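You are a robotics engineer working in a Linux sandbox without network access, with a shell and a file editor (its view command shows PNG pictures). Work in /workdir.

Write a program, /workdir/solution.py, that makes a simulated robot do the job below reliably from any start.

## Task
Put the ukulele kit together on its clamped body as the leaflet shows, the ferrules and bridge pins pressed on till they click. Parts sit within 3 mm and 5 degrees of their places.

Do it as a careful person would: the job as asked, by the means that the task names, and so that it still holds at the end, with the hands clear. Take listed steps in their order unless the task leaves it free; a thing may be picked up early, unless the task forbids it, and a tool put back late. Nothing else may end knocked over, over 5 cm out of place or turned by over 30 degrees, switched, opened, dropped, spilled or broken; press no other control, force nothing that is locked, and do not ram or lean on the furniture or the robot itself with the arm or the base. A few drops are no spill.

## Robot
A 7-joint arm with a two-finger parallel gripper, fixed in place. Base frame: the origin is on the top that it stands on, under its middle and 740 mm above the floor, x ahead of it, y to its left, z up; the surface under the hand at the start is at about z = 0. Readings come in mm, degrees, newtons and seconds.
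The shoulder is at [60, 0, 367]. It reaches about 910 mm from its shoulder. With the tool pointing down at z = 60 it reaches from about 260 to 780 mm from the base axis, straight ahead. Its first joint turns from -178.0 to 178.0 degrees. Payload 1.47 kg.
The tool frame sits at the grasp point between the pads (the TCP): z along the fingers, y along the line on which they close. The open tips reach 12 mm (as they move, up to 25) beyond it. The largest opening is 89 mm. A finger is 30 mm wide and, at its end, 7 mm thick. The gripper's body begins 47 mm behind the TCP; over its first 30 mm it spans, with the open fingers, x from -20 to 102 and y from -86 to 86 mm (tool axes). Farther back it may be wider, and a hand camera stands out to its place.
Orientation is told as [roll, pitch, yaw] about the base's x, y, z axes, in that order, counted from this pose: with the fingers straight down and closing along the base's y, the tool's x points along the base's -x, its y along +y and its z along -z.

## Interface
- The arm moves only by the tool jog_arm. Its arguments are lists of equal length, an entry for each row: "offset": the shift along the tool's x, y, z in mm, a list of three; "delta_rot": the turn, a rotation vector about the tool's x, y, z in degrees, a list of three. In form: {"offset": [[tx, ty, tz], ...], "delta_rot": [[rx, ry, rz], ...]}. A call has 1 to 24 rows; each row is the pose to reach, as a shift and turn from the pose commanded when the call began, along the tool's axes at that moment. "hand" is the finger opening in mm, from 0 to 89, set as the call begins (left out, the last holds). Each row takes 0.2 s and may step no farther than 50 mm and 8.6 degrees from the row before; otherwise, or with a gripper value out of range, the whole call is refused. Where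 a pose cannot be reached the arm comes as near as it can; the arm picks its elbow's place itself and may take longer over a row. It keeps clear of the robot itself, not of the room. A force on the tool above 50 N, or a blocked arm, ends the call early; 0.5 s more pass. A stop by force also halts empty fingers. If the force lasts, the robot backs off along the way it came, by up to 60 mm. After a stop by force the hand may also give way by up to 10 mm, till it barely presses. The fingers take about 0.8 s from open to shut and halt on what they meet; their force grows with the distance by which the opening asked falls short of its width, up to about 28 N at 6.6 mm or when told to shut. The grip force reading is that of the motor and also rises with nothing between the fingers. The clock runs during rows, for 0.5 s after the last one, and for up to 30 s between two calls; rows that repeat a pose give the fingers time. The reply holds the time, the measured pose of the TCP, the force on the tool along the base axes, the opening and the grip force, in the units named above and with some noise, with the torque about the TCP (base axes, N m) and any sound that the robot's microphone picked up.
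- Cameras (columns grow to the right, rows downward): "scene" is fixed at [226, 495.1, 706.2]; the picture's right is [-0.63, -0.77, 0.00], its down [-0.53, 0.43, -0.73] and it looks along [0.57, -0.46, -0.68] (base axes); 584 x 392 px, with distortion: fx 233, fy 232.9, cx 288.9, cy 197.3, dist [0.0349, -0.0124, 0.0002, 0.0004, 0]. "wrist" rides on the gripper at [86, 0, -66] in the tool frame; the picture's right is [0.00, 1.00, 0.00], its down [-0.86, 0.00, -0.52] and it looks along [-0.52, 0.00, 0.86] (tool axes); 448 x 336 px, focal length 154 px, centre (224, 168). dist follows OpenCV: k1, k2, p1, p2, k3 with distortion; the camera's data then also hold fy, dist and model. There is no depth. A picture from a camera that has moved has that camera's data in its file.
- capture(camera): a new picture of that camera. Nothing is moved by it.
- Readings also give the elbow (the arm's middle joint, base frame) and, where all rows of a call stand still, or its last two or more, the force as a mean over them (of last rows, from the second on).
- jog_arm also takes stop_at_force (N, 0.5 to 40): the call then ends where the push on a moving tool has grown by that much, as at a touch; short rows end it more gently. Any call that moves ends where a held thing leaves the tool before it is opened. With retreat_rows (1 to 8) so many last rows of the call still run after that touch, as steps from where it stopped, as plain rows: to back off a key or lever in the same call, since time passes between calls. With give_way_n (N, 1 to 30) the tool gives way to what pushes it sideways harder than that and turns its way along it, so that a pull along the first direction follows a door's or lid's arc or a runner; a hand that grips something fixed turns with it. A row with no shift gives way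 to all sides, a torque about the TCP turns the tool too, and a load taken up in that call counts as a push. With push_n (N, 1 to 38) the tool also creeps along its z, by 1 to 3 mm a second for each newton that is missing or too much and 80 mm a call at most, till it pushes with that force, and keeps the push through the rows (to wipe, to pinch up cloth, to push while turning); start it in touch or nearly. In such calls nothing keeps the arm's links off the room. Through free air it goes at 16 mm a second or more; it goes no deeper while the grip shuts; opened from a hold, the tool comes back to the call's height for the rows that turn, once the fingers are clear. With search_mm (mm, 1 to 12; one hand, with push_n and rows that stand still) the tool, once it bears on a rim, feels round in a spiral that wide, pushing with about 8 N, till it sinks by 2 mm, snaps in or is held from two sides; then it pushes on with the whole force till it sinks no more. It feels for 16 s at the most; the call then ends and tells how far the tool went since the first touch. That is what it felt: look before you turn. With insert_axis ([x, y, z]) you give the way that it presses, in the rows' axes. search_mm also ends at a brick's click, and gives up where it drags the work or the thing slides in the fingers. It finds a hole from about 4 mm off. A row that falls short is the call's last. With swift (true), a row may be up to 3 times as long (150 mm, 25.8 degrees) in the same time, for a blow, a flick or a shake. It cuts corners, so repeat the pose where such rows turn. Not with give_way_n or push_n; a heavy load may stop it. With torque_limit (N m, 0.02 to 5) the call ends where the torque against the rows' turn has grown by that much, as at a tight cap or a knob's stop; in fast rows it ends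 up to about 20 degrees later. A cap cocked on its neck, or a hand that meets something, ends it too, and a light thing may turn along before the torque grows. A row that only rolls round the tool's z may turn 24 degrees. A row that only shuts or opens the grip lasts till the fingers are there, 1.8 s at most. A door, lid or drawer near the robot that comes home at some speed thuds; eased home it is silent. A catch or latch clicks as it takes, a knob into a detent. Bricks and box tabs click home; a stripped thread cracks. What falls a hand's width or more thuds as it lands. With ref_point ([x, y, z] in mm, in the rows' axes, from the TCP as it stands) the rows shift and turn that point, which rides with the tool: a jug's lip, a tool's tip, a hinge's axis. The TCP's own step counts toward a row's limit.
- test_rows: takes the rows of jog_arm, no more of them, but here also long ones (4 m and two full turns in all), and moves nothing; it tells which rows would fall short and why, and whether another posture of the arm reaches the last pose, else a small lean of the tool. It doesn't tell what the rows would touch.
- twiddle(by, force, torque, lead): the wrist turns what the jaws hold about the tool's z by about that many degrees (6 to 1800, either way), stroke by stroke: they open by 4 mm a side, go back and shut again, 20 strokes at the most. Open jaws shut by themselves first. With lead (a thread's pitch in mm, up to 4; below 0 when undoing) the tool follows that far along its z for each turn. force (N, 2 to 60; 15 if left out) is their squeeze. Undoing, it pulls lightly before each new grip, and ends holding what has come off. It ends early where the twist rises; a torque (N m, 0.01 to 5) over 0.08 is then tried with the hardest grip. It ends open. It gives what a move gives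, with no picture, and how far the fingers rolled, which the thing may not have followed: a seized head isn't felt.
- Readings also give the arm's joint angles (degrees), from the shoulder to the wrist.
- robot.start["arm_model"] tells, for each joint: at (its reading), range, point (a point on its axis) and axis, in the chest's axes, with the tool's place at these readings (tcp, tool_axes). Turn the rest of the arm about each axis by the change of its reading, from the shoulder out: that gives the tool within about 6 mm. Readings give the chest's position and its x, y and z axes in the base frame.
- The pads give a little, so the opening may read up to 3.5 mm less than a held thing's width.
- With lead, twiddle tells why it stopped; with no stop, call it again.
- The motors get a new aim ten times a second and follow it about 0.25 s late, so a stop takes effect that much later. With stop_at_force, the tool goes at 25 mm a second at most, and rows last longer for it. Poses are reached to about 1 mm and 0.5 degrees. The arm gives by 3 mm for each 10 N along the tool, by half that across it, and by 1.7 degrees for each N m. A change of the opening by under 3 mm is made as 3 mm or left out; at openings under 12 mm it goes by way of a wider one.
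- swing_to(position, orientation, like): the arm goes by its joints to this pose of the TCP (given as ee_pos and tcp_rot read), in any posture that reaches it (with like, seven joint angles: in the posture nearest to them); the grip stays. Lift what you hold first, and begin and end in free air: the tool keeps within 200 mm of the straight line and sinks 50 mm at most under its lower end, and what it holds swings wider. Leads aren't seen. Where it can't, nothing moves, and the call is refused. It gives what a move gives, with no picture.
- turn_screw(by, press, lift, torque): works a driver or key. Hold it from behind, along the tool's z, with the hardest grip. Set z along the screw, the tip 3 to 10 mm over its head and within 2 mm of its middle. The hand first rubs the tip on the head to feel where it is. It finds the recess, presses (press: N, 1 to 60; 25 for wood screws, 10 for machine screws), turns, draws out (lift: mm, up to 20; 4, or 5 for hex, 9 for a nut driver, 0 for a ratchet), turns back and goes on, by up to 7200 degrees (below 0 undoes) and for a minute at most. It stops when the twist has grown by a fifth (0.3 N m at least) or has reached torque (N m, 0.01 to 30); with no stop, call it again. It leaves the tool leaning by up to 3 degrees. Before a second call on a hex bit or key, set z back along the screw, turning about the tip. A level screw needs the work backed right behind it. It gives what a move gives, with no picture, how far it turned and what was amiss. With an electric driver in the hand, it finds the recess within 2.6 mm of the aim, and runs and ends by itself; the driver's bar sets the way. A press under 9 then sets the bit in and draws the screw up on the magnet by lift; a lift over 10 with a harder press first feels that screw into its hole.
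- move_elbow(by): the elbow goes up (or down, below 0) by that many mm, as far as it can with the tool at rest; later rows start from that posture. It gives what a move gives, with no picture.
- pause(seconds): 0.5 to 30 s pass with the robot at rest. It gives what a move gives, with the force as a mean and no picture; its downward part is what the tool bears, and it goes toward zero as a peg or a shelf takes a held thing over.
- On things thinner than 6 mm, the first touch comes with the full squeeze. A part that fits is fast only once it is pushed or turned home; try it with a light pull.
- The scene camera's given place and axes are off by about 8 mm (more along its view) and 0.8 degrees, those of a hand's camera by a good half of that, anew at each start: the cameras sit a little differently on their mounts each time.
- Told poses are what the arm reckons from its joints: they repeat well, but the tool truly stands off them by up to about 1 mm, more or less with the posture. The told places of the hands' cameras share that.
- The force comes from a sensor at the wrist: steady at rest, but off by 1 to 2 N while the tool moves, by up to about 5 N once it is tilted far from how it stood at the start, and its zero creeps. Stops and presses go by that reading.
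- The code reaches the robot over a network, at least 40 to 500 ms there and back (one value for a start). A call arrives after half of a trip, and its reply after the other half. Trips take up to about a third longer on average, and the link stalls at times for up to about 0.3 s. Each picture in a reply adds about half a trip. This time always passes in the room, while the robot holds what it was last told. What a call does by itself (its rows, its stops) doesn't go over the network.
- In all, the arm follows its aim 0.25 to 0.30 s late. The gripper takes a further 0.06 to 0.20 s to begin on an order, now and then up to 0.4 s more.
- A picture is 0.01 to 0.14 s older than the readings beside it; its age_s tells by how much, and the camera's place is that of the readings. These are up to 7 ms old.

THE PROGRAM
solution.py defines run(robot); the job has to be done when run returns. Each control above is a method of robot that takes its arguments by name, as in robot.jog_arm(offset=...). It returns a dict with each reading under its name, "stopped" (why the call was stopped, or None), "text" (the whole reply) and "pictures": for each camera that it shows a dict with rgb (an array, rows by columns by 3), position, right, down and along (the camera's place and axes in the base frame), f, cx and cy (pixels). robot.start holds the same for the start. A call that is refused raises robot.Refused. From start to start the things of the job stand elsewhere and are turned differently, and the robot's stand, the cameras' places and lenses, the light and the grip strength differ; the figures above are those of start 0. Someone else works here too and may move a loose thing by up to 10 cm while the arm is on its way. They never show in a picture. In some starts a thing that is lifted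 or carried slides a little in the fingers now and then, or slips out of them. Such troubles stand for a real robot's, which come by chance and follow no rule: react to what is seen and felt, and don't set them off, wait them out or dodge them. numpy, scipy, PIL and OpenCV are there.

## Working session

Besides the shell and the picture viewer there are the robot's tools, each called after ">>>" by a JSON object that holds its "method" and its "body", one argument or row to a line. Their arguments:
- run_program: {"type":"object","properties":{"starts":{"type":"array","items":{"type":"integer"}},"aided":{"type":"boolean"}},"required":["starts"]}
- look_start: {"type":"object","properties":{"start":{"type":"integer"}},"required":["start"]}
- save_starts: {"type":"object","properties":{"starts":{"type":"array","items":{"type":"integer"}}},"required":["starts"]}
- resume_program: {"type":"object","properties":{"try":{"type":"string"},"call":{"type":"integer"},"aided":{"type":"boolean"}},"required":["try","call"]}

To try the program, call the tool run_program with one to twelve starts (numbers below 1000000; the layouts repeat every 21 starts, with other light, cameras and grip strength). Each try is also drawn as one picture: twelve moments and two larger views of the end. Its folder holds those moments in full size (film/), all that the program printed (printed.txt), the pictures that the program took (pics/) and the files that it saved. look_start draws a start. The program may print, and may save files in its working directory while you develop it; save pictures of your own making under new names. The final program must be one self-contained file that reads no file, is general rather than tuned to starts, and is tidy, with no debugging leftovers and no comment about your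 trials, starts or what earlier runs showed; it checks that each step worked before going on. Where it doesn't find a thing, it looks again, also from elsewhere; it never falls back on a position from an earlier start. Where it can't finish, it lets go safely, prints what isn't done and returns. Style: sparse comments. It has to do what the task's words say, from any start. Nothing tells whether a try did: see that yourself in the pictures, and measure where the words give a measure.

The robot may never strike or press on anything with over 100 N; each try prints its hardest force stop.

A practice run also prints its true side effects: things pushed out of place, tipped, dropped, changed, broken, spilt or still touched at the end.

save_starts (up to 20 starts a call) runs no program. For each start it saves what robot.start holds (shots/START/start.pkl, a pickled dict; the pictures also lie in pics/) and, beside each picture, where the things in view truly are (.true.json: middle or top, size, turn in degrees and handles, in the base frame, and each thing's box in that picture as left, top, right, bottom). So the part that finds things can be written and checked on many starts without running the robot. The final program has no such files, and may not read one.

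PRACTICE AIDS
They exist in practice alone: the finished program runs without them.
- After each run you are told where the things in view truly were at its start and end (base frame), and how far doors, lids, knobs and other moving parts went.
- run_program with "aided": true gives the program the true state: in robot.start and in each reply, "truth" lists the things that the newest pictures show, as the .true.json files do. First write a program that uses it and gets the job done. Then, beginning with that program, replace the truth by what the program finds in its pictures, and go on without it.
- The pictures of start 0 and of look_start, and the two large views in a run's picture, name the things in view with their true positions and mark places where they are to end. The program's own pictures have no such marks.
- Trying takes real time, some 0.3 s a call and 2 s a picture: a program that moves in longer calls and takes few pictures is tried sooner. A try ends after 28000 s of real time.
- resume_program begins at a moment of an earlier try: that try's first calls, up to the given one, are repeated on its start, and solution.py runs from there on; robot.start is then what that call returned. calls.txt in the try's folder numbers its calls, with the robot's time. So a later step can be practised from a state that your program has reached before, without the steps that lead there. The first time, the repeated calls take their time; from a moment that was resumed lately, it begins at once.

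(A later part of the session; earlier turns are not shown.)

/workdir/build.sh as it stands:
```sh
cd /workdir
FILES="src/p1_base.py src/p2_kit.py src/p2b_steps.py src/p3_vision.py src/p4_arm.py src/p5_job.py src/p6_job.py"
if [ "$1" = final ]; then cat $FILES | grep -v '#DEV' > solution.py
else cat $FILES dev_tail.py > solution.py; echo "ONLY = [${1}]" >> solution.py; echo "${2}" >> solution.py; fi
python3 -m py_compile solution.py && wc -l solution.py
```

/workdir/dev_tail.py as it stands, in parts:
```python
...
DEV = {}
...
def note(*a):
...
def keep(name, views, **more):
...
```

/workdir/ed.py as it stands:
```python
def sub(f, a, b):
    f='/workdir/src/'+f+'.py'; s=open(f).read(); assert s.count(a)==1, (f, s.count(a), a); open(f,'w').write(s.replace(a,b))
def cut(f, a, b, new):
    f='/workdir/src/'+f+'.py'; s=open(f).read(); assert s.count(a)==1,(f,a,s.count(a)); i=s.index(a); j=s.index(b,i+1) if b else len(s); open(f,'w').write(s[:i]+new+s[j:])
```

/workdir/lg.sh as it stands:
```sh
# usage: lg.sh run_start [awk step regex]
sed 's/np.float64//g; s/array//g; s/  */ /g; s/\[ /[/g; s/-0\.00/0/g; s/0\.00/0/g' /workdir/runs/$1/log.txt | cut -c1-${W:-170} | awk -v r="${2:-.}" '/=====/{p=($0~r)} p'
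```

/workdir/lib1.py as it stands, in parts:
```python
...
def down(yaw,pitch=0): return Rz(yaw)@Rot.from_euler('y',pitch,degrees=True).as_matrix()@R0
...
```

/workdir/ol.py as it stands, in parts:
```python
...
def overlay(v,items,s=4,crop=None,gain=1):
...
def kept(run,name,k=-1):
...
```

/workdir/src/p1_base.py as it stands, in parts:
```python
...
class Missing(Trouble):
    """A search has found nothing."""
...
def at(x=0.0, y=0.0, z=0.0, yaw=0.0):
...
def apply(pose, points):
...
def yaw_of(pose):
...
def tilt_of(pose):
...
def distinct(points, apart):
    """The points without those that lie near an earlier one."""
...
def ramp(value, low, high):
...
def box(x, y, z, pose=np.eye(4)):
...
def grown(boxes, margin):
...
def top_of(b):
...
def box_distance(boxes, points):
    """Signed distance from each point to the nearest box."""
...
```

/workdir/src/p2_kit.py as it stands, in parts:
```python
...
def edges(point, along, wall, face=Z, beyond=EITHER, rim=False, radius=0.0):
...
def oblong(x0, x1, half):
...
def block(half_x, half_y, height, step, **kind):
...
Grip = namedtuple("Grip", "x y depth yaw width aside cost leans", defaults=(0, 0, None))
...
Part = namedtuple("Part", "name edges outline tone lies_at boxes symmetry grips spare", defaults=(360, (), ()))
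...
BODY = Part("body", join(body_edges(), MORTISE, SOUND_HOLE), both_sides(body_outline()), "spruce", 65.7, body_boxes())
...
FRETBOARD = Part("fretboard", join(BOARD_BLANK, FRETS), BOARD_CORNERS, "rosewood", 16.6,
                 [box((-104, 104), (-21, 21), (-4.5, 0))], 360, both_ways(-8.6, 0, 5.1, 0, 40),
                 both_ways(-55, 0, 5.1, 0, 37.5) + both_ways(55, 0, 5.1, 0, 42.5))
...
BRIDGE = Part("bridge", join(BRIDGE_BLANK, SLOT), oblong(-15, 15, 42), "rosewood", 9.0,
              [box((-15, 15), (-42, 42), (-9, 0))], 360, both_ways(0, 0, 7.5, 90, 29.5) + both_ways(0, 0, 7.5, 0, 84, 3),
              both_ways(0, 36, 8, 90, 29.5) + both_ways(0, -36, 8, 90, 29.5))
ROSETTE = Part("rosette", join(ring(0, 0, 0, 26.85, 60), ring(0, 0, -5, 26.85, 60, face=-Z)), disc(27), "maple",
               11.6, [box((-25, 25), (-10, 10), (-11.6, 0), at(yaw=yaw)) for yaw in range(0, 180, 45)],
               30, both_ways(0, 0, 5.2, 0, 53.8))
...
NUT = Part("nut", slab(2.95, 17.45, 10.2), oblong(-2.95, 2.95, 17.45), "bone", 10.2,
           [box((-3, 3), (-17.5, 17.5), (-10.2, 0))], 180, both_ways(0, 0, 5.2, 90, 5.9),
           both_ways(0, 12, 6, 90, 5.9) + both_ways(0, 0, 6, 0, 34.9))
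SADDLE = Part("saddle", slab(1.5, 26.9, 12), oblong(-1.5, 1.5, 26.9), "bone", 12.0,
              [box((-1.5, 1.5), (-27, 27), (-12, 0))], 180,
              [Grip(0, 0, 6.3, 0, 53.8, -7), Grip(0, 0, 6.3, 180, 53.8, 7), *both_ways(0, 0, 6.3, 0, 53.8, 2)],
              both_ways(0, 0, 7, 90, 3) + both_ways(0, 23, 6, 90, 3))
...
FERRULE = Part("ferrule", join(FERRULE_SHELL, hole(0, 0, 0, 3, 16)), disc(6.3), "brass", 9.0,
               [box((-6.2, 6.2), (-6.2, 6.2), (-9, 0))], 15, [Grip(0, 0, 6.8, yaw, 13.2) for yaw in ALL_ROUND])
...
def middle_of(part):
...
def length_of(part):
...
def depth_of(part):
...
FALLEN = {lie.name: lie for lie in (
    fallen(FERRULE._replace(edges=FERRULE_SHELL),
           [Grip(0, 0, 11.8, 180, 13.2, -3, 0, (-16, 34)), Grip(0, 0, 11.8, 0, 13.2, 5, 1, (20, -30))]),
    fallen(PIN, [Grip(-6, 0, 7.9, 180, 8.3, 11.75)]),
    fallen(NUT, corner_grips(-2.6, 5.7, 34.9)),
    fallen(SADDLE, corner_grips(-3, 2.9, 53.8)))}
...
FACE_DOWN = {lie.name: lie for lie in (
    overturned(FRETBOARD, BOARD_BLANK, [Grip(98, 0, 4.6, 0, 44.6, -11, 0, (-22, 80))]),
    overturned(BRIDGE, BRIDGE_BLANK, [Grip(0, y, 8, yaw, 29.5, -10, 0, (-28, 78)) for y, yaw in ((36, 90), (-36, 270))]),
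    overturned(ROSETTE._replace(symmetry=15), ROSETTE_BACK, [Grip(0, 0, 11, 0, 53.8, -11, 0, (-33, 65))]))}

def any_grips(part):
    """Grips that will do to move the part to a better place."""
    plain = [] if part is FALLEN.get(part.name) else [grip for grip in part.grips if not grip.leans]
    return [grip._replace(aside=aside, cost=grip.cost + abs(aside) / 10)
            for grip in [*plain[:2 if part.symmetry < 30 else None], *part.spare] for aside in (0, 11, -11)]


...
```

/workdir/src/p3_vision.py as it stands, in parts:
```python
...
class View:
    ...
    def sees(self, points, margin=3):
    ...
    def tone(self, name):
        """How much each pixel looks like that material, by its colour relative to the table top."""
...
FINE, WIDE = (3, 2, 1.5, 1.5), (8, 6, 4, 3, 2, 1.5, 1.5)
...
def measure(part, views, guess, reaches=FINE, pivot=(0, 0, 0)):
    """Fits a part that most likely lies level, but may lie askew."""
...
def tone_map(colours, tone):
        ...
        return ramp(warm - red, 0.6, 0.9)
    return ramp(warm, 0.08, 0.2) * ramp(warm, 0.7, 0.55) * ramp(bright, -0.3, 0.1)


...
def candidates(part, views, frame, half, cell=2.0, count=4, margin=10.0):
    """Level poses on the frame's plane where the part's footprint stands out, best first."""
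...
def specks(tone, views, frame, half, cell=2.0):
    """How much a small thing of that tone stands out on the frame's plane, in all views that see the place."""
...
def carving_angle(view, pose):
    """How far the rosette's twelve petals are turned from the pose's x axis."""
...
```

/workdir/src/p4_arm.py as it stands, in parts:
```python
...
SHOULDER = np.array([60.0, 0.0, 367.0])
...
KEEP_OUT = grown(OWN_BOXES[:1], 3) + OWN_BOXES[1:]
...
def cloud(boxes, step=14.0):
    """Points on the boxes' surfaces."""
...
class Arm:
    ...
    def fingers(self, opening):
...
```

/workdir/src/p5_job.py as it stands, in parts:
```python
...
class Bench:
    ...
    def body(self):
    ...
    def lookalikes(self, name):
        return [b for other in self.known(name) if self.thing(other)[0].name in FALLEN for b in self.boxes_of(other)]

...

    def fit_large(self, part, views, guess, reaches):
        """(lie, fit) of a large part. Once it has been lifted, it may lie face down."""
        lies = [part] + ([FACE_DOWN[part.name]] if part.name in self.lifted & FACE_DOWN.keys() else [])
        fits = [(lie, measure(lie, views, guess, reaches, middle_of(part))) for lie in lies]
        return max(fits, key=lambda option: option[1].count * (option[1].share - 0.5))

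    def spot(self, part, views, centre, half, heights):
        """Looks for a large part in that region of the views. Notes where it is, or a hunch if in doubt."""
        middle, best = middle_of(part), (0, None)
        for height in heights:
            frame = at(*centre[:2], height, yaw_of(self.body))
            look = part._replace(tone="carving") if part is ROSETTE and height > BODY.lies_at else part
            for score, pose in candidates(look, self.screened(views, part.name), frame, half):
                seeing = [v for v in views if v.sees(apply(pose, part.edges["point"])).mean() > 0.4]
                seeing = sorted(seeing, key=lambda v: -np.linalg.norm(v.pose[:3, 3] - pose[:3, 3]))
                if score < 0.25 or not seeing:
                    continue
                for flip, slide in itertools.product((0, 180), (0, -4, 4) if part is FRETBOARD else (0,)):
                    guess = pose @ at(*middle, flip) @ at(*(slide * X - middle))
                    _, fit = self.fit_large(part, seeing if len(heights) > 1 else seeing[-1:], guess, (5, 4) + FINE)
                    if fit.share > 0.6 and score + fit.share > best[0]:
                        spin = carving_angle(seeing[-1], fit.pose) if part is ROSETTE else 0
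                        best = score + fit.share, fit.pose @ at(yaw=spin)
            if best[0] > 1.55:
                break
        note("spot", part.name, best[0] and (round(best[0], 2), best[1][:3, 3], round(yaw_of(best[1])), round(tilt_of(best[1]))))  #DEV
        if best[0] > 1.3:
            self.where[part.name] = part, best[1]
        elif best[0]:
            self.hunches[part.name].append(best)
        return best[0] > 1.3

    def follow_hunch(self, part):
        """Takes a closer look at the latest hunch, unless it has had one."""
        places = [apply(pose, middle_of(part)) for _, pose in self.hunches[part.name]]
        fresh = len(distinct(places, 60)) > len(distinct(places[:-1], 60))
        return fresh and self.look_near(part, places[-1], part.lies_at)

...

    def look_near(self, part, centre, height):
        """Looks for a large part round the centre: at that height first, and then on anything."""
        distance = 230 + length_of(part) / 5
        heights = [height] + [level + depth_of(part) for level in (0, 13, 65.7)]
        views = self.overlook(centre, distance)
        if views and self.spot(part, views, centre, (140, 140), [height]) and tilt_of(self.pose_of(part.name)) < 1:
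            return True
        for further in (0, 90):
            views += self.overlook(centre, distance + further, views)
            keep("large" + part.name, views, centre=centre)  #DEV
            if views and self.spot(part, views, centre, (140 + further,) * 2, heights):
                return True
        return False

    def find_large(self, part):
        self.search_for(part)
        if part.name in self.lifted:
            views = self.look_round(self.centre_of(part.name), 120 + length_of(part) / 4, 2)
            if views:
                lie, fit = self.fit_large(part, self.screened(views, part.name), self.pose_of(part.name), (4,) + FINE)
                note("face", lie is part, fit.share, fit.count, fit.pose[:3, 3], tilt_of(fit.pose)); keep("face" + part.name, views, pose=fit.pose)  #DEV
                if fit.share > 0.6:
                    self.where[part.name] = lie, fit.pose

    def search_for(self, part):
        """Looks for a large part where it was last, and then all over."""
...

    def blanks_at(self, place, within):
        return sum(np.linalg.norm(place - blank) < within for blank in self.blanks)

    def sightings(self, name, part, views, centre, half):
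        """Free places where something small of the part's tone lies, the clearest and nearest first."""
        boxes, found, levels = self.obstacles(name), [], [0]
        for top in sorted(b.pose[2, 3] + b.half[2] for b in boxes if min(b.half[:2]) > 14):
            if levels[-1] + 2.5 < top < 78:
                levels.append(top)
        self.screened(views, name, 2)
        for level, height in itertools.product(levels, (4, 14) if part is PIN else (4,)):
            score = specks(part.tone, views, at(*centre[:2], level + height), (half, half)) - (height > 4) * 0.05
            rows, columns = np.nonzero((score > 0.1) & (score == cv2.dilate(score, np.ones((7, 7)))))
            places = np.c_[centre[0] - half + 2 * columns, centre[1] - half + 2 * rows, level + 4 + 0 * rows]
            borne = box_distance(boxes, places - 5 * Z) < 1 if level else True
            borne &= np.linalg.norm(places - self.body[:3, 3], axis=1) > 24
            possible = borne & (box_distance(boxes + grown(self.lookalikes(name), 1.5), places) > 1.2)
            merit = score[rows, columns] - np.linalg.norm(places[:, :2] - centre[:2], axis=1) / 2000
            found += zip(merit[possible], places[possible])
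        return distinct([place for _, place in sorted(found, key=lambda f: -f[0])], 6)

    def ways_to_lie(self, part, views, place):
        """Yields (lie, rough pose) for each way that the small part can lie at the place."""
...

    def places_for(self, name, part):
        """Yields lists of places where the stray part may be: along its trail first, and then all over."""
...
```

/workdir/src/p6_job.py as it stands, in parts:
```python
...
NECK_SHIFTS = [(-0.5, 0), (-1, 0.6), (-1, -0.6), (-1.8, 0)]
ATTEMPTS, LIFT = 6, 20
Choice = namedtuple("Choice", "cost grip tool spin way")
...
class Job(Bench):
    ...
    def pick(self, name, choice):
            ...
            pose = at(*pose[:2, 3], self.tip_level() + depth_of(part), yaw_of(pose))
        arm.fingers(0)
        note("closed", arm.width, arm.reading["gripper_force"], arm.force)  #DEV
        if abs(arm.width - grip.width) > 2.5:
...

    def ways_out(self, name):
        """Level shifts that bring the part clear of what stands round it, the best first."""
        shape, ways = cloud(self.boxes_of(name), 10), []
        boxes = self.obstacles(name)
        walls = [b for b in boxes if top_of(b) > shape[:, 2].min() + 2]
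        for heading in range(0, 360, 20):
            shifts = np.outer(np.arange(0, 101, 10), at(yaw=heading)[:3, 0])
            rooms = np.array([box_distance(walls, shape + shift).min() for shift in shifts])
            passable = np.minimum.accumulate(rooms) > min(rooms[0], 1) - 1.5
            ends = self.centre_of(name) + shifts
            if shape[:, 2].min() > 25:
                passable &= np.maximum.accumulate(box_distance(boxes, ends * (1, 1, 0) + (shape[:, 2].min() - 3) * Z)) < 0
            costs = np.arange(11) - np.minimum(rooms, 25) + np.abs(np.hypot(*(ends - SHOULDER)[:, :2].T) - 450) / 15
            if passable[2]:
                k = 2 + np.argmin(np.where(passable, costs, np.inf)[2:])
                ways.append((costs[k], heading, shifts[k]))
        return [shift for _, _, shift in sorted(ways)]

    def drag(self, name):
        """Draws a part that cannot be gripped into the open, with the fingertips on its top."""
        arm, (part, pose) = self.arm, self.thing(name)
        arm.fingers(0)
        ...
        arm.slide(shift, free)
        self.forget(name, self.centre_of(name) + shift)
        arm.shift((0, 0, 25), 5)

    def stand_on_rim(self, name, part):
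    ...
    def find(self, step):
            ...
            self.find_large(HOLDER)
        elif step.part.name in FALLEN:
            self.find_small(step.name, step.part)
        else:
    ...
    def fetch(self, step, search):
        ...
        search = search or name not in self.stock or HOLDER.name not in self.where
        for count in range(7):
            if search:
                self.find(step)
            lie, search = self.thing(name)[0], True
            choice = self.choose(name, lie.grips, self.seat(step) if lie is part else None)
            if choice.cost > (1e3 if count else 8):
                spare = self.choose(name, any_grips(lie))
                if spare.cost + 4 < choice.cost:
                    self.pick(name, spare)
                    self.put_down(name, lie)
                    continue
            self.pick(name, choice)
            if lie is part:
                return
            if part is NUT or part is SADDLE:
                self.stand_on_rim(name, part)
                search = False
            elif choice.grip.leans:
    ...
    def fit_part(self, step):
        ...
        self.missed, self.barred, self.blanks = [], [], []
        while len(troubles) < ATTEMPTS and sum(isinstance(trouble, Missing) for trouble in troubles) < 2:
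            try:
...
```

```bash
cd /workdir; W=130 sh lg.sh 038_start11 '= rosette' | grep -v 'straighten\|unwind\|unreach' | sed -n 5,24p; for s in 14 16 17; do echo "## $s"; W=130 sh lg.sh 038_start$s '= fretboard' | grep -v 'straighten\|unwind\|unreach' | sed -n '/DEV drop/,$p' | head -7; done; for s in 13 17; do echo "## $s"; W=150 sh lg.sh 038_start$s '= bridge pin' | grep 'TROUBLE\|DEV drop\|make out\|^at\|source\|choose' | sed -n '/DEV drop/,$p' | head -12; done
```

```text
source 1.0 0.76 60 [-0.12 0.03 0.29 0 0 0] [727.56 -450.39 11.56]
at [0.81 0.07 0.19 -0.29 -0.20 0.34] [0.40 0.30 0]
closed 54.0 28.0 [1.20 0.20 2.60]
DEV drop carry [466.20 -253.50 132.90]
TROUBLE it slipped out of the fingers
spot rosette ((1.27), ([456.82, -245.20, 11.81]), 127, 0)
spot rosette ((1.02), ([336.77, -164.31, 75.80]), 121, 0)
spot rosette ((1.35), ([336.24, -164.06, 74.96]), 121, 0)
face True 0.45 117 [333.82 -162.80 76.27] 17.15
choose 0.03 (0, 0, 5.2, 180, 53.8, 0, 0, None) 0 [-31.00 321.00 92.00 152.00 0 0] [-31.00 315.00 88.00 166.00 0 0] 
source 0.35 -0.0 120 [0.54 -0.82 -0.88 0 0 0] [336.66 -163.17 74.08]
TROUBLE the rosette is not where it was
in place rosette 0.29 120 [-0.60 0.02 0.08 0 0 0] -13.5
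in place rosette 0.33 60 [-1.57 -0.08 -0.08 0 0 0] 4.61
spot rosette ((1.34), ([331.38, -161.97, 75.96]), 140, 0)
face False 0.49 220 [329.66 -161.37 77.11] 0.0
choose 0.01 (0, 0, 5.2, 180, 53.8, 0, 0, None) 0 [-31.00 316.00 93.00 171.00 0 0] [-31.00 315.00 88.00 166.00 0 0] 
source 0.36 -0.1 120 [1.43 0.47 -0.93 -5.83 5.44 0] [329.98 -161.40 75.03]
TROUBLE the rosette is not where it was
in place rosette 0.27 95 [-0.66 -0.42 -0.12 0 0 0] -9.92
## 14
DEV drop carry [162.80 -266.80 108.10]
TROUBLE it slipped out of the fingers
spot fretboard ((1.39), ([168.49, -280.21, 19.47]), 88, 15)
spot fretboard ((1.3), ([165.08, -286.97, 14.55]), -93, 0)
face True 0.7 552 [172.26 -286.34 10.92] 18.33
TROUBLE the fretboard cannot be reached
spot fretboard ((1.4), ([169.02, -281.32, 16.01]), 88, 16)
## 16
DEV drop carry [505.50 -240.10 128.80]
TROUBLE it slipped out of the fingers
leaflet 1.0 159 [-166.44 199.86 -63.90 0.11 0.05 0.65]
spot fretboard ((1.44), ([487.01, -225.95, 14.84]), 150, 0)
face True 0.92 594 [486.24 -227.03 13.12] 0.0
TROUBLE the fretboard cannot be reached
spot fretboard ((1.59), ([485.98, -227.52, 13.70]), 150, 0)
## 17
DEV drop carry [340.10 83.50 130]
 !! 247.6 ['heard: thud'] 45.6 [340.8, 83.5, 130.5]
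TROUBLE it slipped out of the fingers
leaflet 0.99 166 [-57.42 213.31 -65.02 0.04 -0.06 5.11]
spot fretboard ((1.75), ([332.43, 76.26, 15.57]), -137, 0)
face True 0.87 621 [332.91 75.98 16.86] 0.0
choose 3.38 (-8.6, 0, 5.1, 0, 40, 0, 0, None) 0 [17.00 294.00 38.00 26.00 0 -8.00] [-12.00 285.00 91.00 56.00 0 -8.00] 
## 13
DEV drop carry [224.90 -605.40 142.60]
TROUBLE it slipped out of the fingers
make out [188.82 -624.62 4.00] 0.71 (False, False, ([185.10, -627.14, 8.16]), -146) [('bridge pin', [186.0, -628.0, 4.0], 124.0, 90)]
TROUBLE the bridge pin 1 cannot be reached
make out [188.22 -624.93 4.00] 0.71 (False, False, ([184.39, -627.31, 8.16]), -148) [('bridge pin', [186.0, -628.0, 4.0], 124.0, 90)]
TROUBLE the bridge pin 1 cannot be reached
make out [188.87 -624.88 4.00] 0.73 (False, False, ([185.14, -627.39, 8.15]), -146) [('bridge pin', [186.0, -628.0, 4.0], 124.0, 90)]
TROUBLE the bridge pin 1 cannot be reached
make out [188.12 -624.75 4.00] 0.74 (False, False, ([184.34, -627.19, 8.16]), -147) [('bridge pin', [186.0, -628.0, 4.0], 124.0, 90)]
TROUBLE the bridge pin 1 cannot be reached
choose 1.43 (0, 0, 7, 90, 8.3, -8, 0, None) 210 [-81.00 704.00 44.00 210 0 8.00] [-67.00 559.00 105.00 247.00 0 8.00] 
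source 1.0 0.88 321 [-0.34 0.40 -0.23 0 0 -0.09] [235.59 -674.06 13.11]
## 17
DEV drop carry [159.50 -253.50 141.20]
TROUBLE it slipped out of the fingers
make out [145.25 -280.78 69.72] 0.64 (False, False, ([141.98, -283.86, 73.87]), -137) [('bridge pin', [142.0, -284.0, 70.0], -45.0, 90)]
make out [269.46 -230.60 44.32] 0.48 (False, False, ([272.69, -227.46, 48.47]), 44) []
make out [56.98 -223.78 10.42] 0.52 (False, True, ([56.98, -223.78, 24.92]), 1) []
make out [59.00 -203.46 4.00] 0 None []
make out [166.40 -123.92 44.32] 0.4 (False, False, ([170.08, -121.33, 48.48]), 35) []
make out [218.76 -47.76 4.00] 0.17 (True, False, ([218.76, -47.76, 18.50]), 1) []
choose 3.83 (-6, 0, 7.9, 180, 8.3, 11.75, 0, None) 0 [-72.00 291.00 94.00 295.00 0 16.00] True 
source 0.67 0.86 78 [0.54 -0.20 0 0 0 1.05] [141.45 -284.09 73.87]
at [0.34 0.36 -2.67 -0.45 0 0.16] [-1.50 0.10 0.70]
TROUBLE the fingers could not get down to the bridge pin 1
```

```bash
cd /workdir; W=150 sh lg.sh 038_start17 '= fretboard' | grep -v 'straighten\|unwind\|unreach' | sed -n '/DEV drop/,$p' | sed -n 8,20p;  W=150 sh lg.sh 038_start17 '= bridge pin 1' | grep -v 'straighten\|unwind\|unreach\|sightings' | sed -n '/could not get down/,$p' | head -12; ls runs/038_start17 | grep 'pin1_src' | head -3; cat > t2.py <<'E'
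from ol import *
ims=[]
d=kept('038_start17','bridgepin1_src',1); ims+=[overlay(v,[(FALLEN['bridge pin'].edges,d['source'])],4,(96,80)) for v in d['views']]
d=kept('038_start16','facefretboard',0); ims2=[overlay(v,[(FRETBOARD.edges,d['pose'])],1) for v in d['views']]
d=kept('038_start14','facefretboard',0); ims2+=[overlay(v,[(FRETBOARD.edges,d['pose'])],1) for v in d['views'][:1]]
d=kept('038_start13','smallbridgepin',0); ims+=[overlay(v,[(FALLEN['bridge pin'].edges,at(185.1,-627.1,8.16,-146))],4,(72,80)) for v in d['views'][:2]]
a=np.hstack(ims); b=np.hstack(ims2); print(a.shape,b.shape)
cv2.imwrite('v/a.png',np.vstack([a[:,:1344],b]))
E
python3 t2.py
```

```text
source 0.88 0.83 581 [0.84 -0.60 0.12 0 0 0.04] [331.89 75.85 16.98]
at [0.02 0.18 0.74 -0.10 -0.10 -0.03] [-0.10 -0.10 0.60]
closed 39.6 27.4 [0.10 0 0.70]
 !! 320.8 [] stopped in row 5: the held thing left the tool; the commanded pose is 0.0 [309.0, -10.4, 116.4]
TROUBLE it slipped out of the fingers
spot fretboard ((1.31), ([338.66, 40.15, 16.06]), -147, 0)
face True 0.86 604 [337.44 40.59 15.73] 0.0
TROUBLE the fretboard cannot be reached
spot fretboard ((1.42), ([337.70, 40.88, 16.77]), -147, 0)
face True 0.84 604 [337.58 40.65 15.85] 0.0
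TROUBLE the fretboard cannot be reached
spot fretboard ((1.43), ([337.64, 40.69, 17.20]), -147, 0)
face True 0.84 604 [337.50 40.53 15.63] 0.0
TROUBLE the fingers could not get down to the bridge pin 1
in place bridge pin 1 0.41 54 [-0.82 -1.30 -0.07 0 0 0] 0
in place bridge pin 1 0.37 27 [-0.53 1.23 -0.01 0 0 0] 0
make out [144.56 -281.35 69.72] 0.48 (False, False, ([142.52, -285.36, 73.87]), -117) [('bridge pin', [142.0, -284.0, 70.0], -45.0, 90)]
make out [139.33 -289.80 69.72] 0.44 (False, False, ([141.31, -285.76, 73.88]), 64) [('bridge pin', [142.0, -284.0, 70.0], -45.0, 90)]
make out [129.40 -216.86 78.76] 0.42 (False, False, ([125.84, -219.61, 82.91]), -142) []
make out [217.45 -48.09 4.00] 0 None []
make out [181.78 -267.25 78.76] 0.35 (False, False, ([182.40, -271.71, 82.91]), -82) []
TROUBLE the bridge pin 1 was not found
in place bridge pin 1 0.48 54 [-0.06 -0.42 0.03 0 0 0] 0
in place bridge pin 1 0.52 27 [-0.18 -1.01 2.99 0 0 0] 0
make out [144.64 -281.09 69.72] 0.66 (False, False, ([141.35, -284.16, 73.87]), -137) [('bridge pin', [142.0, -284.0, 70.0], -45.0, 90)]
k034_bridgepin1_src.pkl
k045_bridgepin1_src.pkl
k065_bridgepin1_src.pkl
(320, 1344, 3) (336, 1344, 3)
```

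View /workdir/v/a.png

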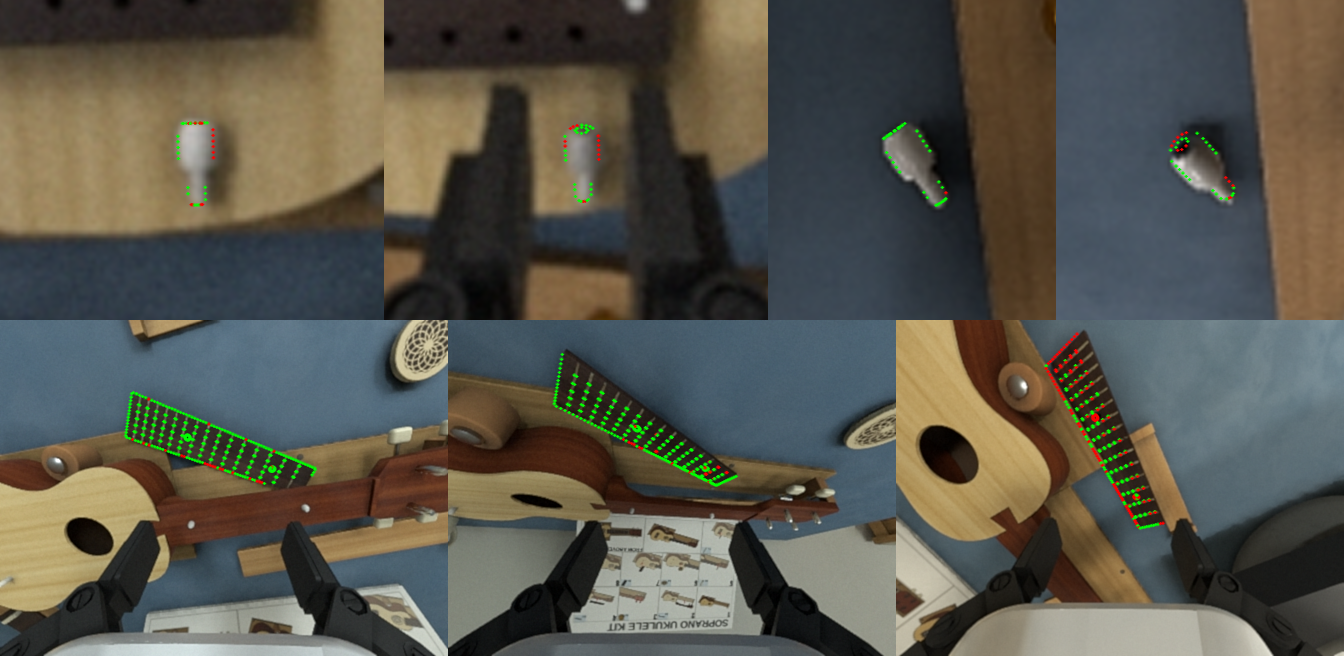

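```bash
cd /workdir; cat > t20.py <<'E'
from t18 import *
kind=sys.argv[1]; part=NAMES[kind][0]; P=[];N=[]
for f,d,t in cases(kind,sys.argv[2].split()):
    if t is not None and t[3]==0 and t[1][2]>12 and t[1][2]<25: continue
    row=[]
    for g in (0,0.3):
        d=load(f)
        if g: [tint(v,part.tone,g) for v in d['views']]
        m,b=bench().make_out(kind,part,d['views'],d['place'])
        e=np.linalg.norm((apply(b[1],middle_of(b[0]))-t[1])[:2]) if b and t else 0
        row+=[m,e]
    tag=f[5:].replace('_start',':').split('_')[0]
    if t: P.append(row); print(tag,np.round(row,2),t[1][2],t[3]) if min(row[0],row[2])<0.68 or max(row[1],row[3])>2.5 else 0
    elif max(row)>0.5: print('  neg',tag,np.round(row[::2],2),d['place'].round())
print(len(P),np.mean(P,0))
E
(python3 t20.py bridgepin "022 038" > o1 2>/dev/null & python3 t20.py ferrule "034" > o2 2>/dev/null; wait; cat o1; echo; cat o2)
```

```text
Still running in the background as job /tmp/bash_jobs.1000/25e5306226b8 (pid 15162).
```

```bash
cd /workdir; sleep 120; cat o1; echo; cat o2
```

```text
022:3/k008 [0.68 1.06 0.74 0.77] 9.0 180
022:3/k011 [0.68 0.82 0.71 0.98] 9.0 180
022:5/k008 [0.81 0.61 0.49 0.76] 4.0 90
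022:5/k017 [0.74 0.82 0.65 0.63] 4.0 90
038:0/k056 [0.57 1.65 0.53 1.04] 4.0 90
038:0/k059 [0.79 2.56 0.81 2.53] 4.0 90
  neg 038:12/k085 [0.56 0.51] [ 129. -154.   13.]
038:13/k070 [0.43 0.85 0.38 0.61] 4.0 90
038:13/k071 [ 0.44 10.08  0.43 10.17] 4.0 90
038:13/k072 [0.54 1.8  0.53 1.74] 9.0 12
038:16/k048 [0.83 0.44 0.61 0.6 ] 4.0 90
038:17/k038 [0.64 0.14 0.85 0.26] 70.0 90
  neg 038:17/k040 [0.52 0.56] [  57. -224.   10.]
  neg 038:17/k043 [0.4  0.56] [ 167. -125.   44.]
038:17/k050 [ 0.29 11.39  0.5   1.16] 70.0 90
  neg 038:17/k060 [0.53 0.52] [ 269. -230.   44.]
038:17/k079 [0.72 0.35 0.63 0.54] 4.0 90
26 [0.71 1.59 0.7  1.18]

034:73/k021 [0.49 2.44 0.54 2.65] 45.0 0
034:73/k027 [0.47 5.85 0.47 5.79] 45.0 0
  neg 034:73/k031 [0.35 0.57] [ 327. -146.   35.]
  neg 034:73/k040 [0.48 0.55] [ 215. -235.   13.]
  neg 034:73/k041 [0.38 0.53] [ 226. -244.   13.]
  neg 034:73/k045 [0.39 0.54] [ 257. -244.   13.]
034:73/k049 [0.47 2.92 0.44 2.6 ] 45.0 0
  neg 034:73/k052 [0.35 0.6 ] [ 300. -217.   13.]
034:73/k054 [0.45 4.48 0.41 4.62] 45.0 0
  neg 034:73/k066 [0.47 0.54] [ 232. -242.   13.]
  neg 034:73/k094 [0.32 0.55] [ 312. -182.   13.]
  neg 034:84/k020 [0.71 0.76] [521.  77.  13.]
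034:84/k027 [0 0 0 0] 14.0 90
034:84/k030 [0 0 0 0] 64.0 0
034:87/k019 [0.67 0.31 0.48 1.86] 5.0 0
034:87/k026 [0.79 0.73 0.5  0.99] 5.0 0
034:88/k021 [0.7  1.81 0.44 3.94] 5.0 0
034:88/k025 [0.75 1.29 0.44 1.89] 5.0 0
034:88/k032 [0.62 1.14 0.43 1.13] 5.0 0
034:89/k021 [0.66 0.49 0.51 1.91] 5.0 0
  neg 034:89/k023 [0.   0.51] [ 220. -364.   13.]
  neg 034:89/k025 [0.   0.62] [ 242. -368.   13.]
034:90/k019 [0.69 0.53 0.52 1.9 ] 5.0 0
034:90/k026 [0.74 0.46 0.51 1.66] 5.0 0
034:91/k019 [0.72 0.62 0.6  1.26] 5.0 0
034:91/k026 [0.66 1.03 0.45 0.88] 5.0 0
  neg 034:91/k030 [0.27 0.58] [366.  67.  13.]
  neg 034:91/k031 [0.38 0.6 ] [368.  25.  13.]
  neg 034:91/k032 [0.26 0.61] [368.  49.  13.]
  neg 034:91/k034 [0.28 0.56] [368.  37.  13.]
  neg 034:91/k036 [0.37 0.53] [360. 145.  13.]
  neg 034:91/k040 [0.3  0.53] [330. 211.  13.]
  neg 034:92/k033 [0.51 0.53] [311. -25.   9.]
034:92/k040 [0.66 2.83 0.43 3.43] 5.0 0
034:93/k019 [0.7  1.8  0.49 1.93] 5.0 0
034:93/k022 [0.72 0.87 0.47 1.06] 5.0 0
034:94/k019 [0.85 0.65 0.47 1.19] 5.0 0
034:94/k026 [0.71 0.86 0.48 1.05] 5.0 0
24 [0.62 1.39 0.47 1.87]
```

```bash
cd /workdir; cat > e1.py <<'E'
from ed import *
sub('p2_kit','for aside in (0, 11, -11)]','for aside in (0, 11, -11, 14, -14)]')
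sub('p2_kit','grip.cost + abs(aside) / 10)','grip.cost + (aside / 10) ** 4)')
sub('p2_kit','''def any_grips(part):''','''# The bridge can also land on a long edge. It is tipped over in the same way.
ON_EDGE = Part("bridge", block(4.5, 42, 30, 2.5), oblong(-4.5, 4.5, 42), "rosewood", 30,
               [box((-4.5, 4.5), (-42, 42), (-30, 0))], 180, [Grip(0, 0, 14, 0, 84, 0, 0, (-12, 35))],
               [Grip(0, y, 14, 90, 9) for y in (0, 30, -30)])


def any_grips(part):''')
sub('p3_vision','''    return ramp(warm, 0.08, 0.2) * ramp(warm, 0.7, 0.55) * ramp(bright, -0.3, 0.1)''',
'''    # Where wood borders on the table top, their blend has the colour of bone.
    near = np.ones((5, 5), np.uint8)
    blend = ramp(cv2.dilate(warm, near), 0.6, 0.75) * ramp(cv2.erode(warm, near), 0.2, 0.08)
    return ramp(warm, 0.08, 0.2) * ramp(warm, 0.7, 0.55) * ramp(bright, -0.3, 0.1) * (1 - blend)''')
sub('p5_job','''        return [b for other in self.known(name) if self.thing(other)[0].name in FALLEN for b in self.boxes_of(other)]''',
'''        return [b for other in self.known(name) if self.thing(other)[0].tone in ("bone", "brass") for b in self.boxes_of(other)]''')
cut('p5_job','    def fit_large(self','    def follow_hunch','''    def fit_large(self, part, views, guess, reaches):
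        """(lie, fit) of a large part. Once it has been lifted, it may lie face down."""
        overturns = part.name in self.lifted & FACE_DOWN.keys() and part is not ON_EDGE
        fits = [(lie, measure(lie, views, guess, reaches, middle_of(part)))
                for lie in [part] + ([FACE_DOWN[part.name]] if overturns else [])]
        return max(fits, key=lambda option: option[1].count * (option[1].share - 0.5))

    def leads(self, part, views, centre, half, height):
        """(merit, pose) for the places in that region of the views where the large part seems to lie."""
        middle, found = middle_of(part), []
        look = part._replace(tone="carving") if part is ROSETTE and height > BODY.lies_at else part
        for score, pose in candidates(look, self.screened(views, part.name), at(*centre[:2], height, yaw_of(self.body)), half):
            seeing = [v for v in views if v.sees(apply(pose, part.edges["point"])).mean() > 0.4]
            seeing = sorted(seeing, key=lambda v: -np.linalg.norm(v.pose[:3, 3] - pose[:3, 3]))
            if score < 0.2 or not seeing or box_distance(KEEP_OUT, apply(pose, [middle]))[0] < 0:
                continue
            guesses = [pose @ at(*middle, flip) @ at(*(slide * X - middle))
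                       for flip in (0, 180) for slide in ((0, -4, 4) if part is FRETBOARD else (0,))]
            fit = max((self.fit_large(part, seeing[-2 if part.name in self.lifted else -1:], guess, (5, 4) + FINE)[1]
                       for guess in guesses), key=lambda other: other.share)
            if fit.share > (0.45 if part.name in self.lifted else 0.6):
                found.append((score + fit.share, fit.pose @ at(yaw=carving_angle(seeing[-1], fit.pose) if part is ROSETTE else 0)))
        return found

    def spot(self, part, views, centre, half, heights):
        """Looks for a large part in that region of the views. Notes where it is, or a hunch if in doubt."""
        found = [lead for height in heights for lead in self.leads(part, views, centre, half, height)]
        merit, pose = max(found, key=lambda lead: lead[0], default=(0, None))
        note("spot", part.name, merit and (round(merit, 2), pose[:3, 3], round(yaw_of(pose)), round(tilt_of(pose))))  #DEV
        if merit > 1.3:
            self.where[part.name] = part, pose
        elif found:
            self.hunches[part.name].append((merit, pose))
        return merit > 1.3

''')
cut('p5_job','    def look_near(self','    def blanks_at','''    def look_near(self, part, centre, height):
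        """Looks for a large part round the centre, at that height or on the bare table."""
        distance, views = 230 + length_of(part) / 5, []
        for further, heights in ((0, [height]), (0, {height, depth_of(part)}), (90, {height, depth_of(part)})):
            views += self.overlook(centre, distance + further, views)
            if views and self.spot(part, views, centre, (140 + further,) * 2, heights):
                return True
        return False

    def find_large(self, part):
        """Looks for a large part of the kit where it was last, and then all over."""
        name = part.name
        self.hunches[name] = []
        if name in self.where and self.look_near(part, self.centre_of(name), self.pose_of(name)[2, 3]):
            return
        if self.survey([part]) and self.look_near(part, self.centre_of(name), part.lies_at):
            return
        hunches = [(merit - 0.15 * self.blanks_at(apply(pose, middle_of(part)), 40), pose)
                   for merit, pose in self.hunches[name]]
        merit, pose = max(hunches, key=lambda hunch: hunch[0], default=(0, None))
        if merit < 0.9:
            raise Missing(f"the {name} was not found")
        self.where[name] = part, pose

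''')
cut('p5_job','    def sightings(self','    def ways_to_lie','''    def sightings(self, name, part, views, centre, half):
        """Free places where something small of the part's tone lies, the clearest and nearest first."""
        boxes, found, levels = self.obstacles(name), [], {0: []}
        for b in sorted((b for b in boxes if min(b.half[:2]) > 14 and b.pose[2, 2] > 0.99 and top_of(b) < 78), key=top_of):
            levels.setdefault(top_of(b) if top_of(b) > max(levels) + 2.5 else max(levels), []).append(b)
        self.screened(views, name, 2)
        for level, height in itertools.product(levels, (4,) if part is FERRULE else (4, min(14, depth_of(part) - 1))):
            score = specks(part.tone, views, at(*centre[:2], level + height), (half, half)) - (height > 4) * 0.05
            rows, columns = np.nonzero((score > 0.1) & (score == cv2.dilate(score, np.ones((7, 7)))))
            places = np.c_[centre[0] - half + 2 * columns, centre[1] - half + 2 * rows, level + 4 + 0 * rows]
            borne = box_distance(levels[level], places - 5 * Z) < 1 if level else True
            borne &= np.linalg.norm(places - self.body[:3, 3], axis=1) > 24
            possible = borne & (box_distance(boxes + grown(self.lookalikes(name), 1.5), places) > 1.2)
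            merit = score[rows, columns] - np.linalg.norm(places[:, :2] - centre[:2], axis=1) / 2000
            found += zip(merit[possible], places[possible])
        return distinct([place for _, place in sorted(found, key=lambda f: -f[0])], 6)

''')
cut('p5_job','    def places_for(self',None,'''    def regions(self, name):
        """Yields the (centre, distance) to look from for a stray part: along its trail first, and then all over."""
        trail = distinct([place * (1, 1, 0) for place in self.trail[name][::-1]], 120)[:2]
        spots = sorted((apply(self.body, (x, y, -65)) for x, y in SURVEY_SPOTS), key=lambda s: np.linalg.norm(s - trail[0]))
        yield from itertools.product(trail, (220, 300))
        if DEV.get("short"): return  #DEV
        yield from itertools.product(spots, (300,))

    def small_finds(self, name, part):
        """Yields (merit, (lie, pose)) for each likely place in turn, and None between the regions."""
        tried, last = [], self.trail[name][-1]
        for centre, distance in itertools.chain([(last, 0)] * int(last[2] < 21), self.regions(name)):
            views = self.look_round(centre, distance, 2) if distance else []
            places = self.sightings(name, part, views, centre, 0.8 * distance) if views else [last * (1, 1, 0) + 4 * Z]
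            note("sightings", centre, np.array(places[:5]).round().tolist()); keep("wide" + name, views, centre=centre, boxes=[tuple(b) for b in self.obstacles(name)], where={k: (v[0].name, v[1]) for k, v in self.where.items()}, stock={k: (v[0].name, v[1]) for k, v in self.stock.items()})  #DEV
            for place in places[:5]:
                if all(np.linalg.norm(place - other) > 14 for other in tried):
                    tried.append(place)
                    views = self.look_round(place, 140, 3)
                    for near in self.sightings(name, part, views, place, 24)[:3] if views else ():
                        yield self.make_out(name, part, views, near)
            yield None

    def large_finds(self, name, part):
        """The same for a large part, which may lie on anything and lean on it."""
        tried, middle = [], middle_of(part)
        for centre, distance in self.regions(name):
            views = self.look_round(centre, distance + 10 + length_of(part) / 5, 2)
            keep("large" + name, views, centre=centre)  #DEV
            leads = [(merit - np.linalg.norm(apply(pose, middle)[:2] - centre[:2]) / 800, lie, pose)
                     for lie in [part] + [ON_EDGE] * (part is BRIDGE) for level in (0, 11, 67) if views
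                     for merit, pose in self.leads(lie, views, centre, (0.7 * distance,) * 2, level + depth_of(lie))]
            for merit, lie, pose in sorted(leads, key=lambda lead: -lead[0])[:4]:
                place = apply(pose, middle)
                if all(lie is not other or np.linalg.norm(place - before) > 12 for other, before in tried):
                    tried.append((lie, place))
                    views = self.screened(self.look_round(place, 120 + length_of(part) / 4, 2), name)
                    if views:
                        lie, fit = self.fit_large(lie, views, pose, (6, 4) + FINE)
                        note("face", round(merit, 2), lie is part, lie is ON_EDGE, fit.share, fit.count, fit.pose[:3, 3], round(yaw_of(fit.pose)), tilt_of(fit.pose)); keep("face" + part.name, views, pose=fit.pose)  #DEV
                        if lie is ROSETTE:
                            fit = fit._replace(pose=fit.pose @ at(yaw=carving_angle(views[-1], fit.pose)))
                        shown = min(1, 2 * fit.count / len(lie.edges))
                        yield fit.share * shown - 0.05 - 0.04 * self.blanks_at(place, 40), (lie, fit.pose)
            yield None

    def find_stray(self, name, part):
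        """Searches for a part that has left its place, and is content with less the longer it takes."""
        if name in self.where:
            self.forget(name, self.centre_of(name))
        best, wanted = (0.5, None), 0.68
        for find in (self.small_finds if part.name in FALLEN else self.large_finds)(name, part):
            best = max(best, find or best, key=lambda option: option[0])
            if best[1] and best[0] > wanted:
                break
            wanted -= 0.05 * (find is None)
        if best[1] is None:
            raise Missing(f"the {name} was not found")
        self.where[name] = best[1]
''')
sub('p6_job','''        elif step.part.name in FALLEN:
            self.find_small(step.name, step.part)''','''        elif step.part.name in FALLEN or step.name in self.lifted:
            self.find_stray(step.name, step.part)''')
sub('p6_job','''                if spare.cost + 4 < choice.cost:
                    self.pick(name, spare)
                    self.put_down(name, lie)
                    continue
''','''                if spare.cost + 4 < choice.cost:
                    choice, aside = spare, True
            if name in self.where and (choice.grip is None or len(self.missed) > 1):
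                self.drag(name)
                continue
''')
sub('p6_job','''            lie, search = self.thing(name)[0], True
''','''            lie, search, aside = self.thing(name)[0], True, False
''')
sub('p6_job','''            self.pick(name, choice)
            if lie is part:
                return
            if part is NUT or part is SADDLE:''','''            self.pick(name, choice)
            if aside:
                self.put_down(name, lie)
            elif lie is part:
                return
            elif part is NUT or part is SADDLE:''')
sub('p6_job','for count in range(7):','for count in range(9):')
cut('p6_job','    def ways_out(self','    def drag(self','''    def ways_out(self, name):
        """Level shifts that bring the part clear of what stands round it or props it up, the best first."""
        shape, boxes, ways = cloud(self.boxes_of(name), 10), self.obstacles(name), []
        floor, top = shape[:, 2].min(), shape[:, 2].max()
        raised = floor > 25
        if not raised and box_distance(boxes, shape * (1, 1, 0) + 3 * Z).max() > 0:
            floor = 0
        walls, steps = ([b for b in boxes if top_of(b) > height] for height in (top - 1, floor + 2))
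        for heading in range(0, 360, 20):
            shifts = np.outer(np.arange(0, 101, 10), at(yaw=heading)[:3, 0])
            gaps = np.array([box_distance(walls, shape + shift).min() for shift in shifts])
            rooms = np.array([box_distance(steps, shape + shift + (floor - shape[:, 2].min()) * Z).min() for shift in shifts])
            ends = self.centre_of(name) * (1, 1, 0) + shifts
            possible = (gaps > min(gaps[0], 1) - 1.5) & ~(raised & (box_distance(boxes, ends + (floor - 5) * Z) > -2))
            costs = np.arange(11) - np.minimum(rooms, 25) + np.abs(np.hypot(*(ends - SHOULDER)[:, :2].T) - 450) / 15
            costs[~np.minimum.accumulate(possible | (np.arange(11) == 0))] = np.inf
            if costs[2] < np.inf:
                ways.append((costs[2:].min(), heading, shifts[2 + costs[2:].argmin()]))
        return [shift for _, _, shift in sorted(ways)]

''')
sub('p6_job','''        arm.fingers(0)
        boxes, hand, middle =''','''        self.blanks.append(self.centre_of(name))
        self.missed = []
        arm.fingers(0)
        boxes, hand, middle =''')
sub('p6_job','''        self.forget(name, self.centre_of(name) + shift)
''','''        self.forget(name, self.centre_of(name) + shift)
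        self.lifted.add(name)
''')
sub('p6_job','ATTEMPTS, LIFT = 6, 20','ATTEMPTS, LIFT = 8, 20')
sub('p6_job','for trouble in troubles) < 2:','for trouble in troubles) < 3:')
E
python3 e1.py; sh build.sh ''; cat > t21.py <<'E'
from t17 import *
ol.note=print
import t14
cases=[('2','bridge',BRIDGE),('5','bridge',BRIDGE),('7','bridge',BRIDGE),('14','bridge',BRIDGE),('14','fretboard',FRETBOARD),('11','rosette',ROSETTE)]
import time
for s,n,part in cases:
    d=kept('038_start'+s,'large'+n,0); j=bench(); j.lifted={n}; j.screened=lambda v,n,m=0:v; j.where['body']=BODY,at()
    t=time.time(); c=d['centre']
    leads=[(merit - np.linalg.norm(apply(pose, middle_of(part))[:2] - c[:2]) / 800, lie, pose) for lie in [part] + [ON_EDGE] * (part is BRIDGE) for level in (0, 11, 67) for merit, pose in j.leads(lie, d['views'], c, (154,154), level + depth_of(lie))]
    print(s,n,round(time.time()-t))
    for m,lie,p in sorted(leads,key=lambda l:-l[0])[:4]: print('   ',round(m,2),lie is ON_EDGE,p[:3,3].round(),round(yaw_of(p)),round(tilt_of(p)))
E
python3 t21.py
```

```text
2296 solution.py
2 bridge 10
    1.29 False [273. 385.  80.] -27 0
    1.03 False [278. 296.  20.] -1 0
    1.0 False [274. 287.   9.] -1 0
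    0.95 True [295. 309.  97.] 1 0
5 bridge 11
    1.47 True [718. -85.  30.] -75 0
    1.15 True [716. -77.  40.] -75 0
    0.84 True [ 681. -217.   43.] -88 9
    0.8 True [ 682. -224.   32.] -90 0
7 bridge 11
    1.64 True [354. 266.  31.] 135 7
    1.36 True [361. 273.  41.] 133 0
    1.0 True [337. 245.  54.] -45 11
    0.94 True [276. 297.  98.] -1 0
14 bridge 10
    1.15 True [148. -75. 113.] 1 17
    1.0 True [331.  68.  53.] 179 15
    0.97 True [ 185. -139.   95.] 0 10
    0.96 False [156.  13.   9.] 148 0
14 fretboard 30
    1.29 False [ 165. -287.   14.] -93 0
    1.26 False [ 168. -282.    6.] -93 0
    1.07 False [ 170. -246.    5.] -93 0
    0.99 False [ 168. -335.    8.] -92 4
11 rosette 7
    1.06 False [ 337. -165.   77.] 1 0
    0.97 False [ 355. -196.   64.] 14 9
    0.83 False [ 371. -365.   21.] -9 0
    0.8 False [ 368. -369.   11.] -12 0
```

```bash
cd /workdir; cat > t2.py <<'E'
from t17 import *
d=kept('038_start11','largerosette',0); vs=d['views']; c=d['centre']; part=ROSETTE
for h in (11.6,22.6):
  for vv in (vs,vs[:1],vs[1:]):
    print(h,[(round(s,2),p[:2,3].round().tolist()) for s,p in candidates(part,vv,at(*c[:2],h),(154,154))])
p=at(457,-245,11.6)
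for lie in (ROSETTE,FACE_DOWN['rosette']):
  for z in (11.6,22.6):
    for vv in (vs,vs[:1],vs[1:]):
        f=measure(lie,vv,at(457,-245,z),(5,4)+FINE); print(lie is ROSETTE,z,len(vv),round(f.share,2),f.count,f.pose[:3,3],round(tilt_of(f.pose)))
cv2.imwrite('v/a.png',np.hstack([np.vstack([overlay(v,[],2,(110,60,230,170)),cv2.resize(np.dstack([v.tone('maple')*255]*3).astype(np.uint8)[60:230,110:340],None,fx=2,fy=2)]) for v in vs]))
E
python3 t2.py
```

```text
11.6 [(0.53, [423.0, -146.0]), (0.51, [369.0, -364.0]), (0.5, [563.0, -196.0]), (0.41, [497.0, -100.0])]
11.6 [(0.54, [561.0, -196.0]), (0.51, [369.0, -364.0]), (0.5, [459.0, -242.0]), (0.47, [419.0, -148.0])]
11.6 [(0.53, [423.0, -146.0]), (0.42, [369.0, -366.0]), (0.39, [579.0, -376.0]), (0.38, [333.0, -162.0])]
22.6 [(0.54, [373.0, -362.0]), (0.51, [431.0, -148.0]), (0.42, [561.0, -194.0]), (0.41, [519.0, -134.0])]
22.6 [(0.54, [373.0, -362.0]), (0.53, [559.0, -198.0]), (0.48, [459.0, -244.0]), (0.46, [421.0, -150.0])]
22.6 [(0.51, [431.0, -148.0]), (0.44, [381.0, -358.0]), (0.4, [581.0, -368.0]), (0.39, [345.0, -160.0])]
True 11.6 2 0.88 100 [ 455.96 -244.91   11.42] 0
True 11.6 1 0.88 40 [ 457.03 -245.63   11.63] 0
True 11.6 1 0.88 60 [ 455.75 -244.93   11.09] 0
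True 22.6 2 0.64 103 [ 461.21 -243.44   20.12] 0
True 22.6 1 0.9 39 [ 457.51 -246.13   22.24] 0
True 22.6 1 0.42 60 [ 461.87 -243.22   21.05] 0
False 11.6 2 0.75 216 [ 452.92 -245.96   13.15] 0
False 11.6 1 0.8 81 [ 456.88 -245.16   11.78] 0
False 11.6 1 0.72 137 [ 452.19 -246.14   12.16] 0
False 22.6 2 0.76 218 [ 458.42 -244.4    21.85] 0
False 22.6 1 0.75 79 [ 457.28 -245.59   22.43] 0
False 22.6 1 0.77 137 [ 458.73 -244.31   22.21] 0
```

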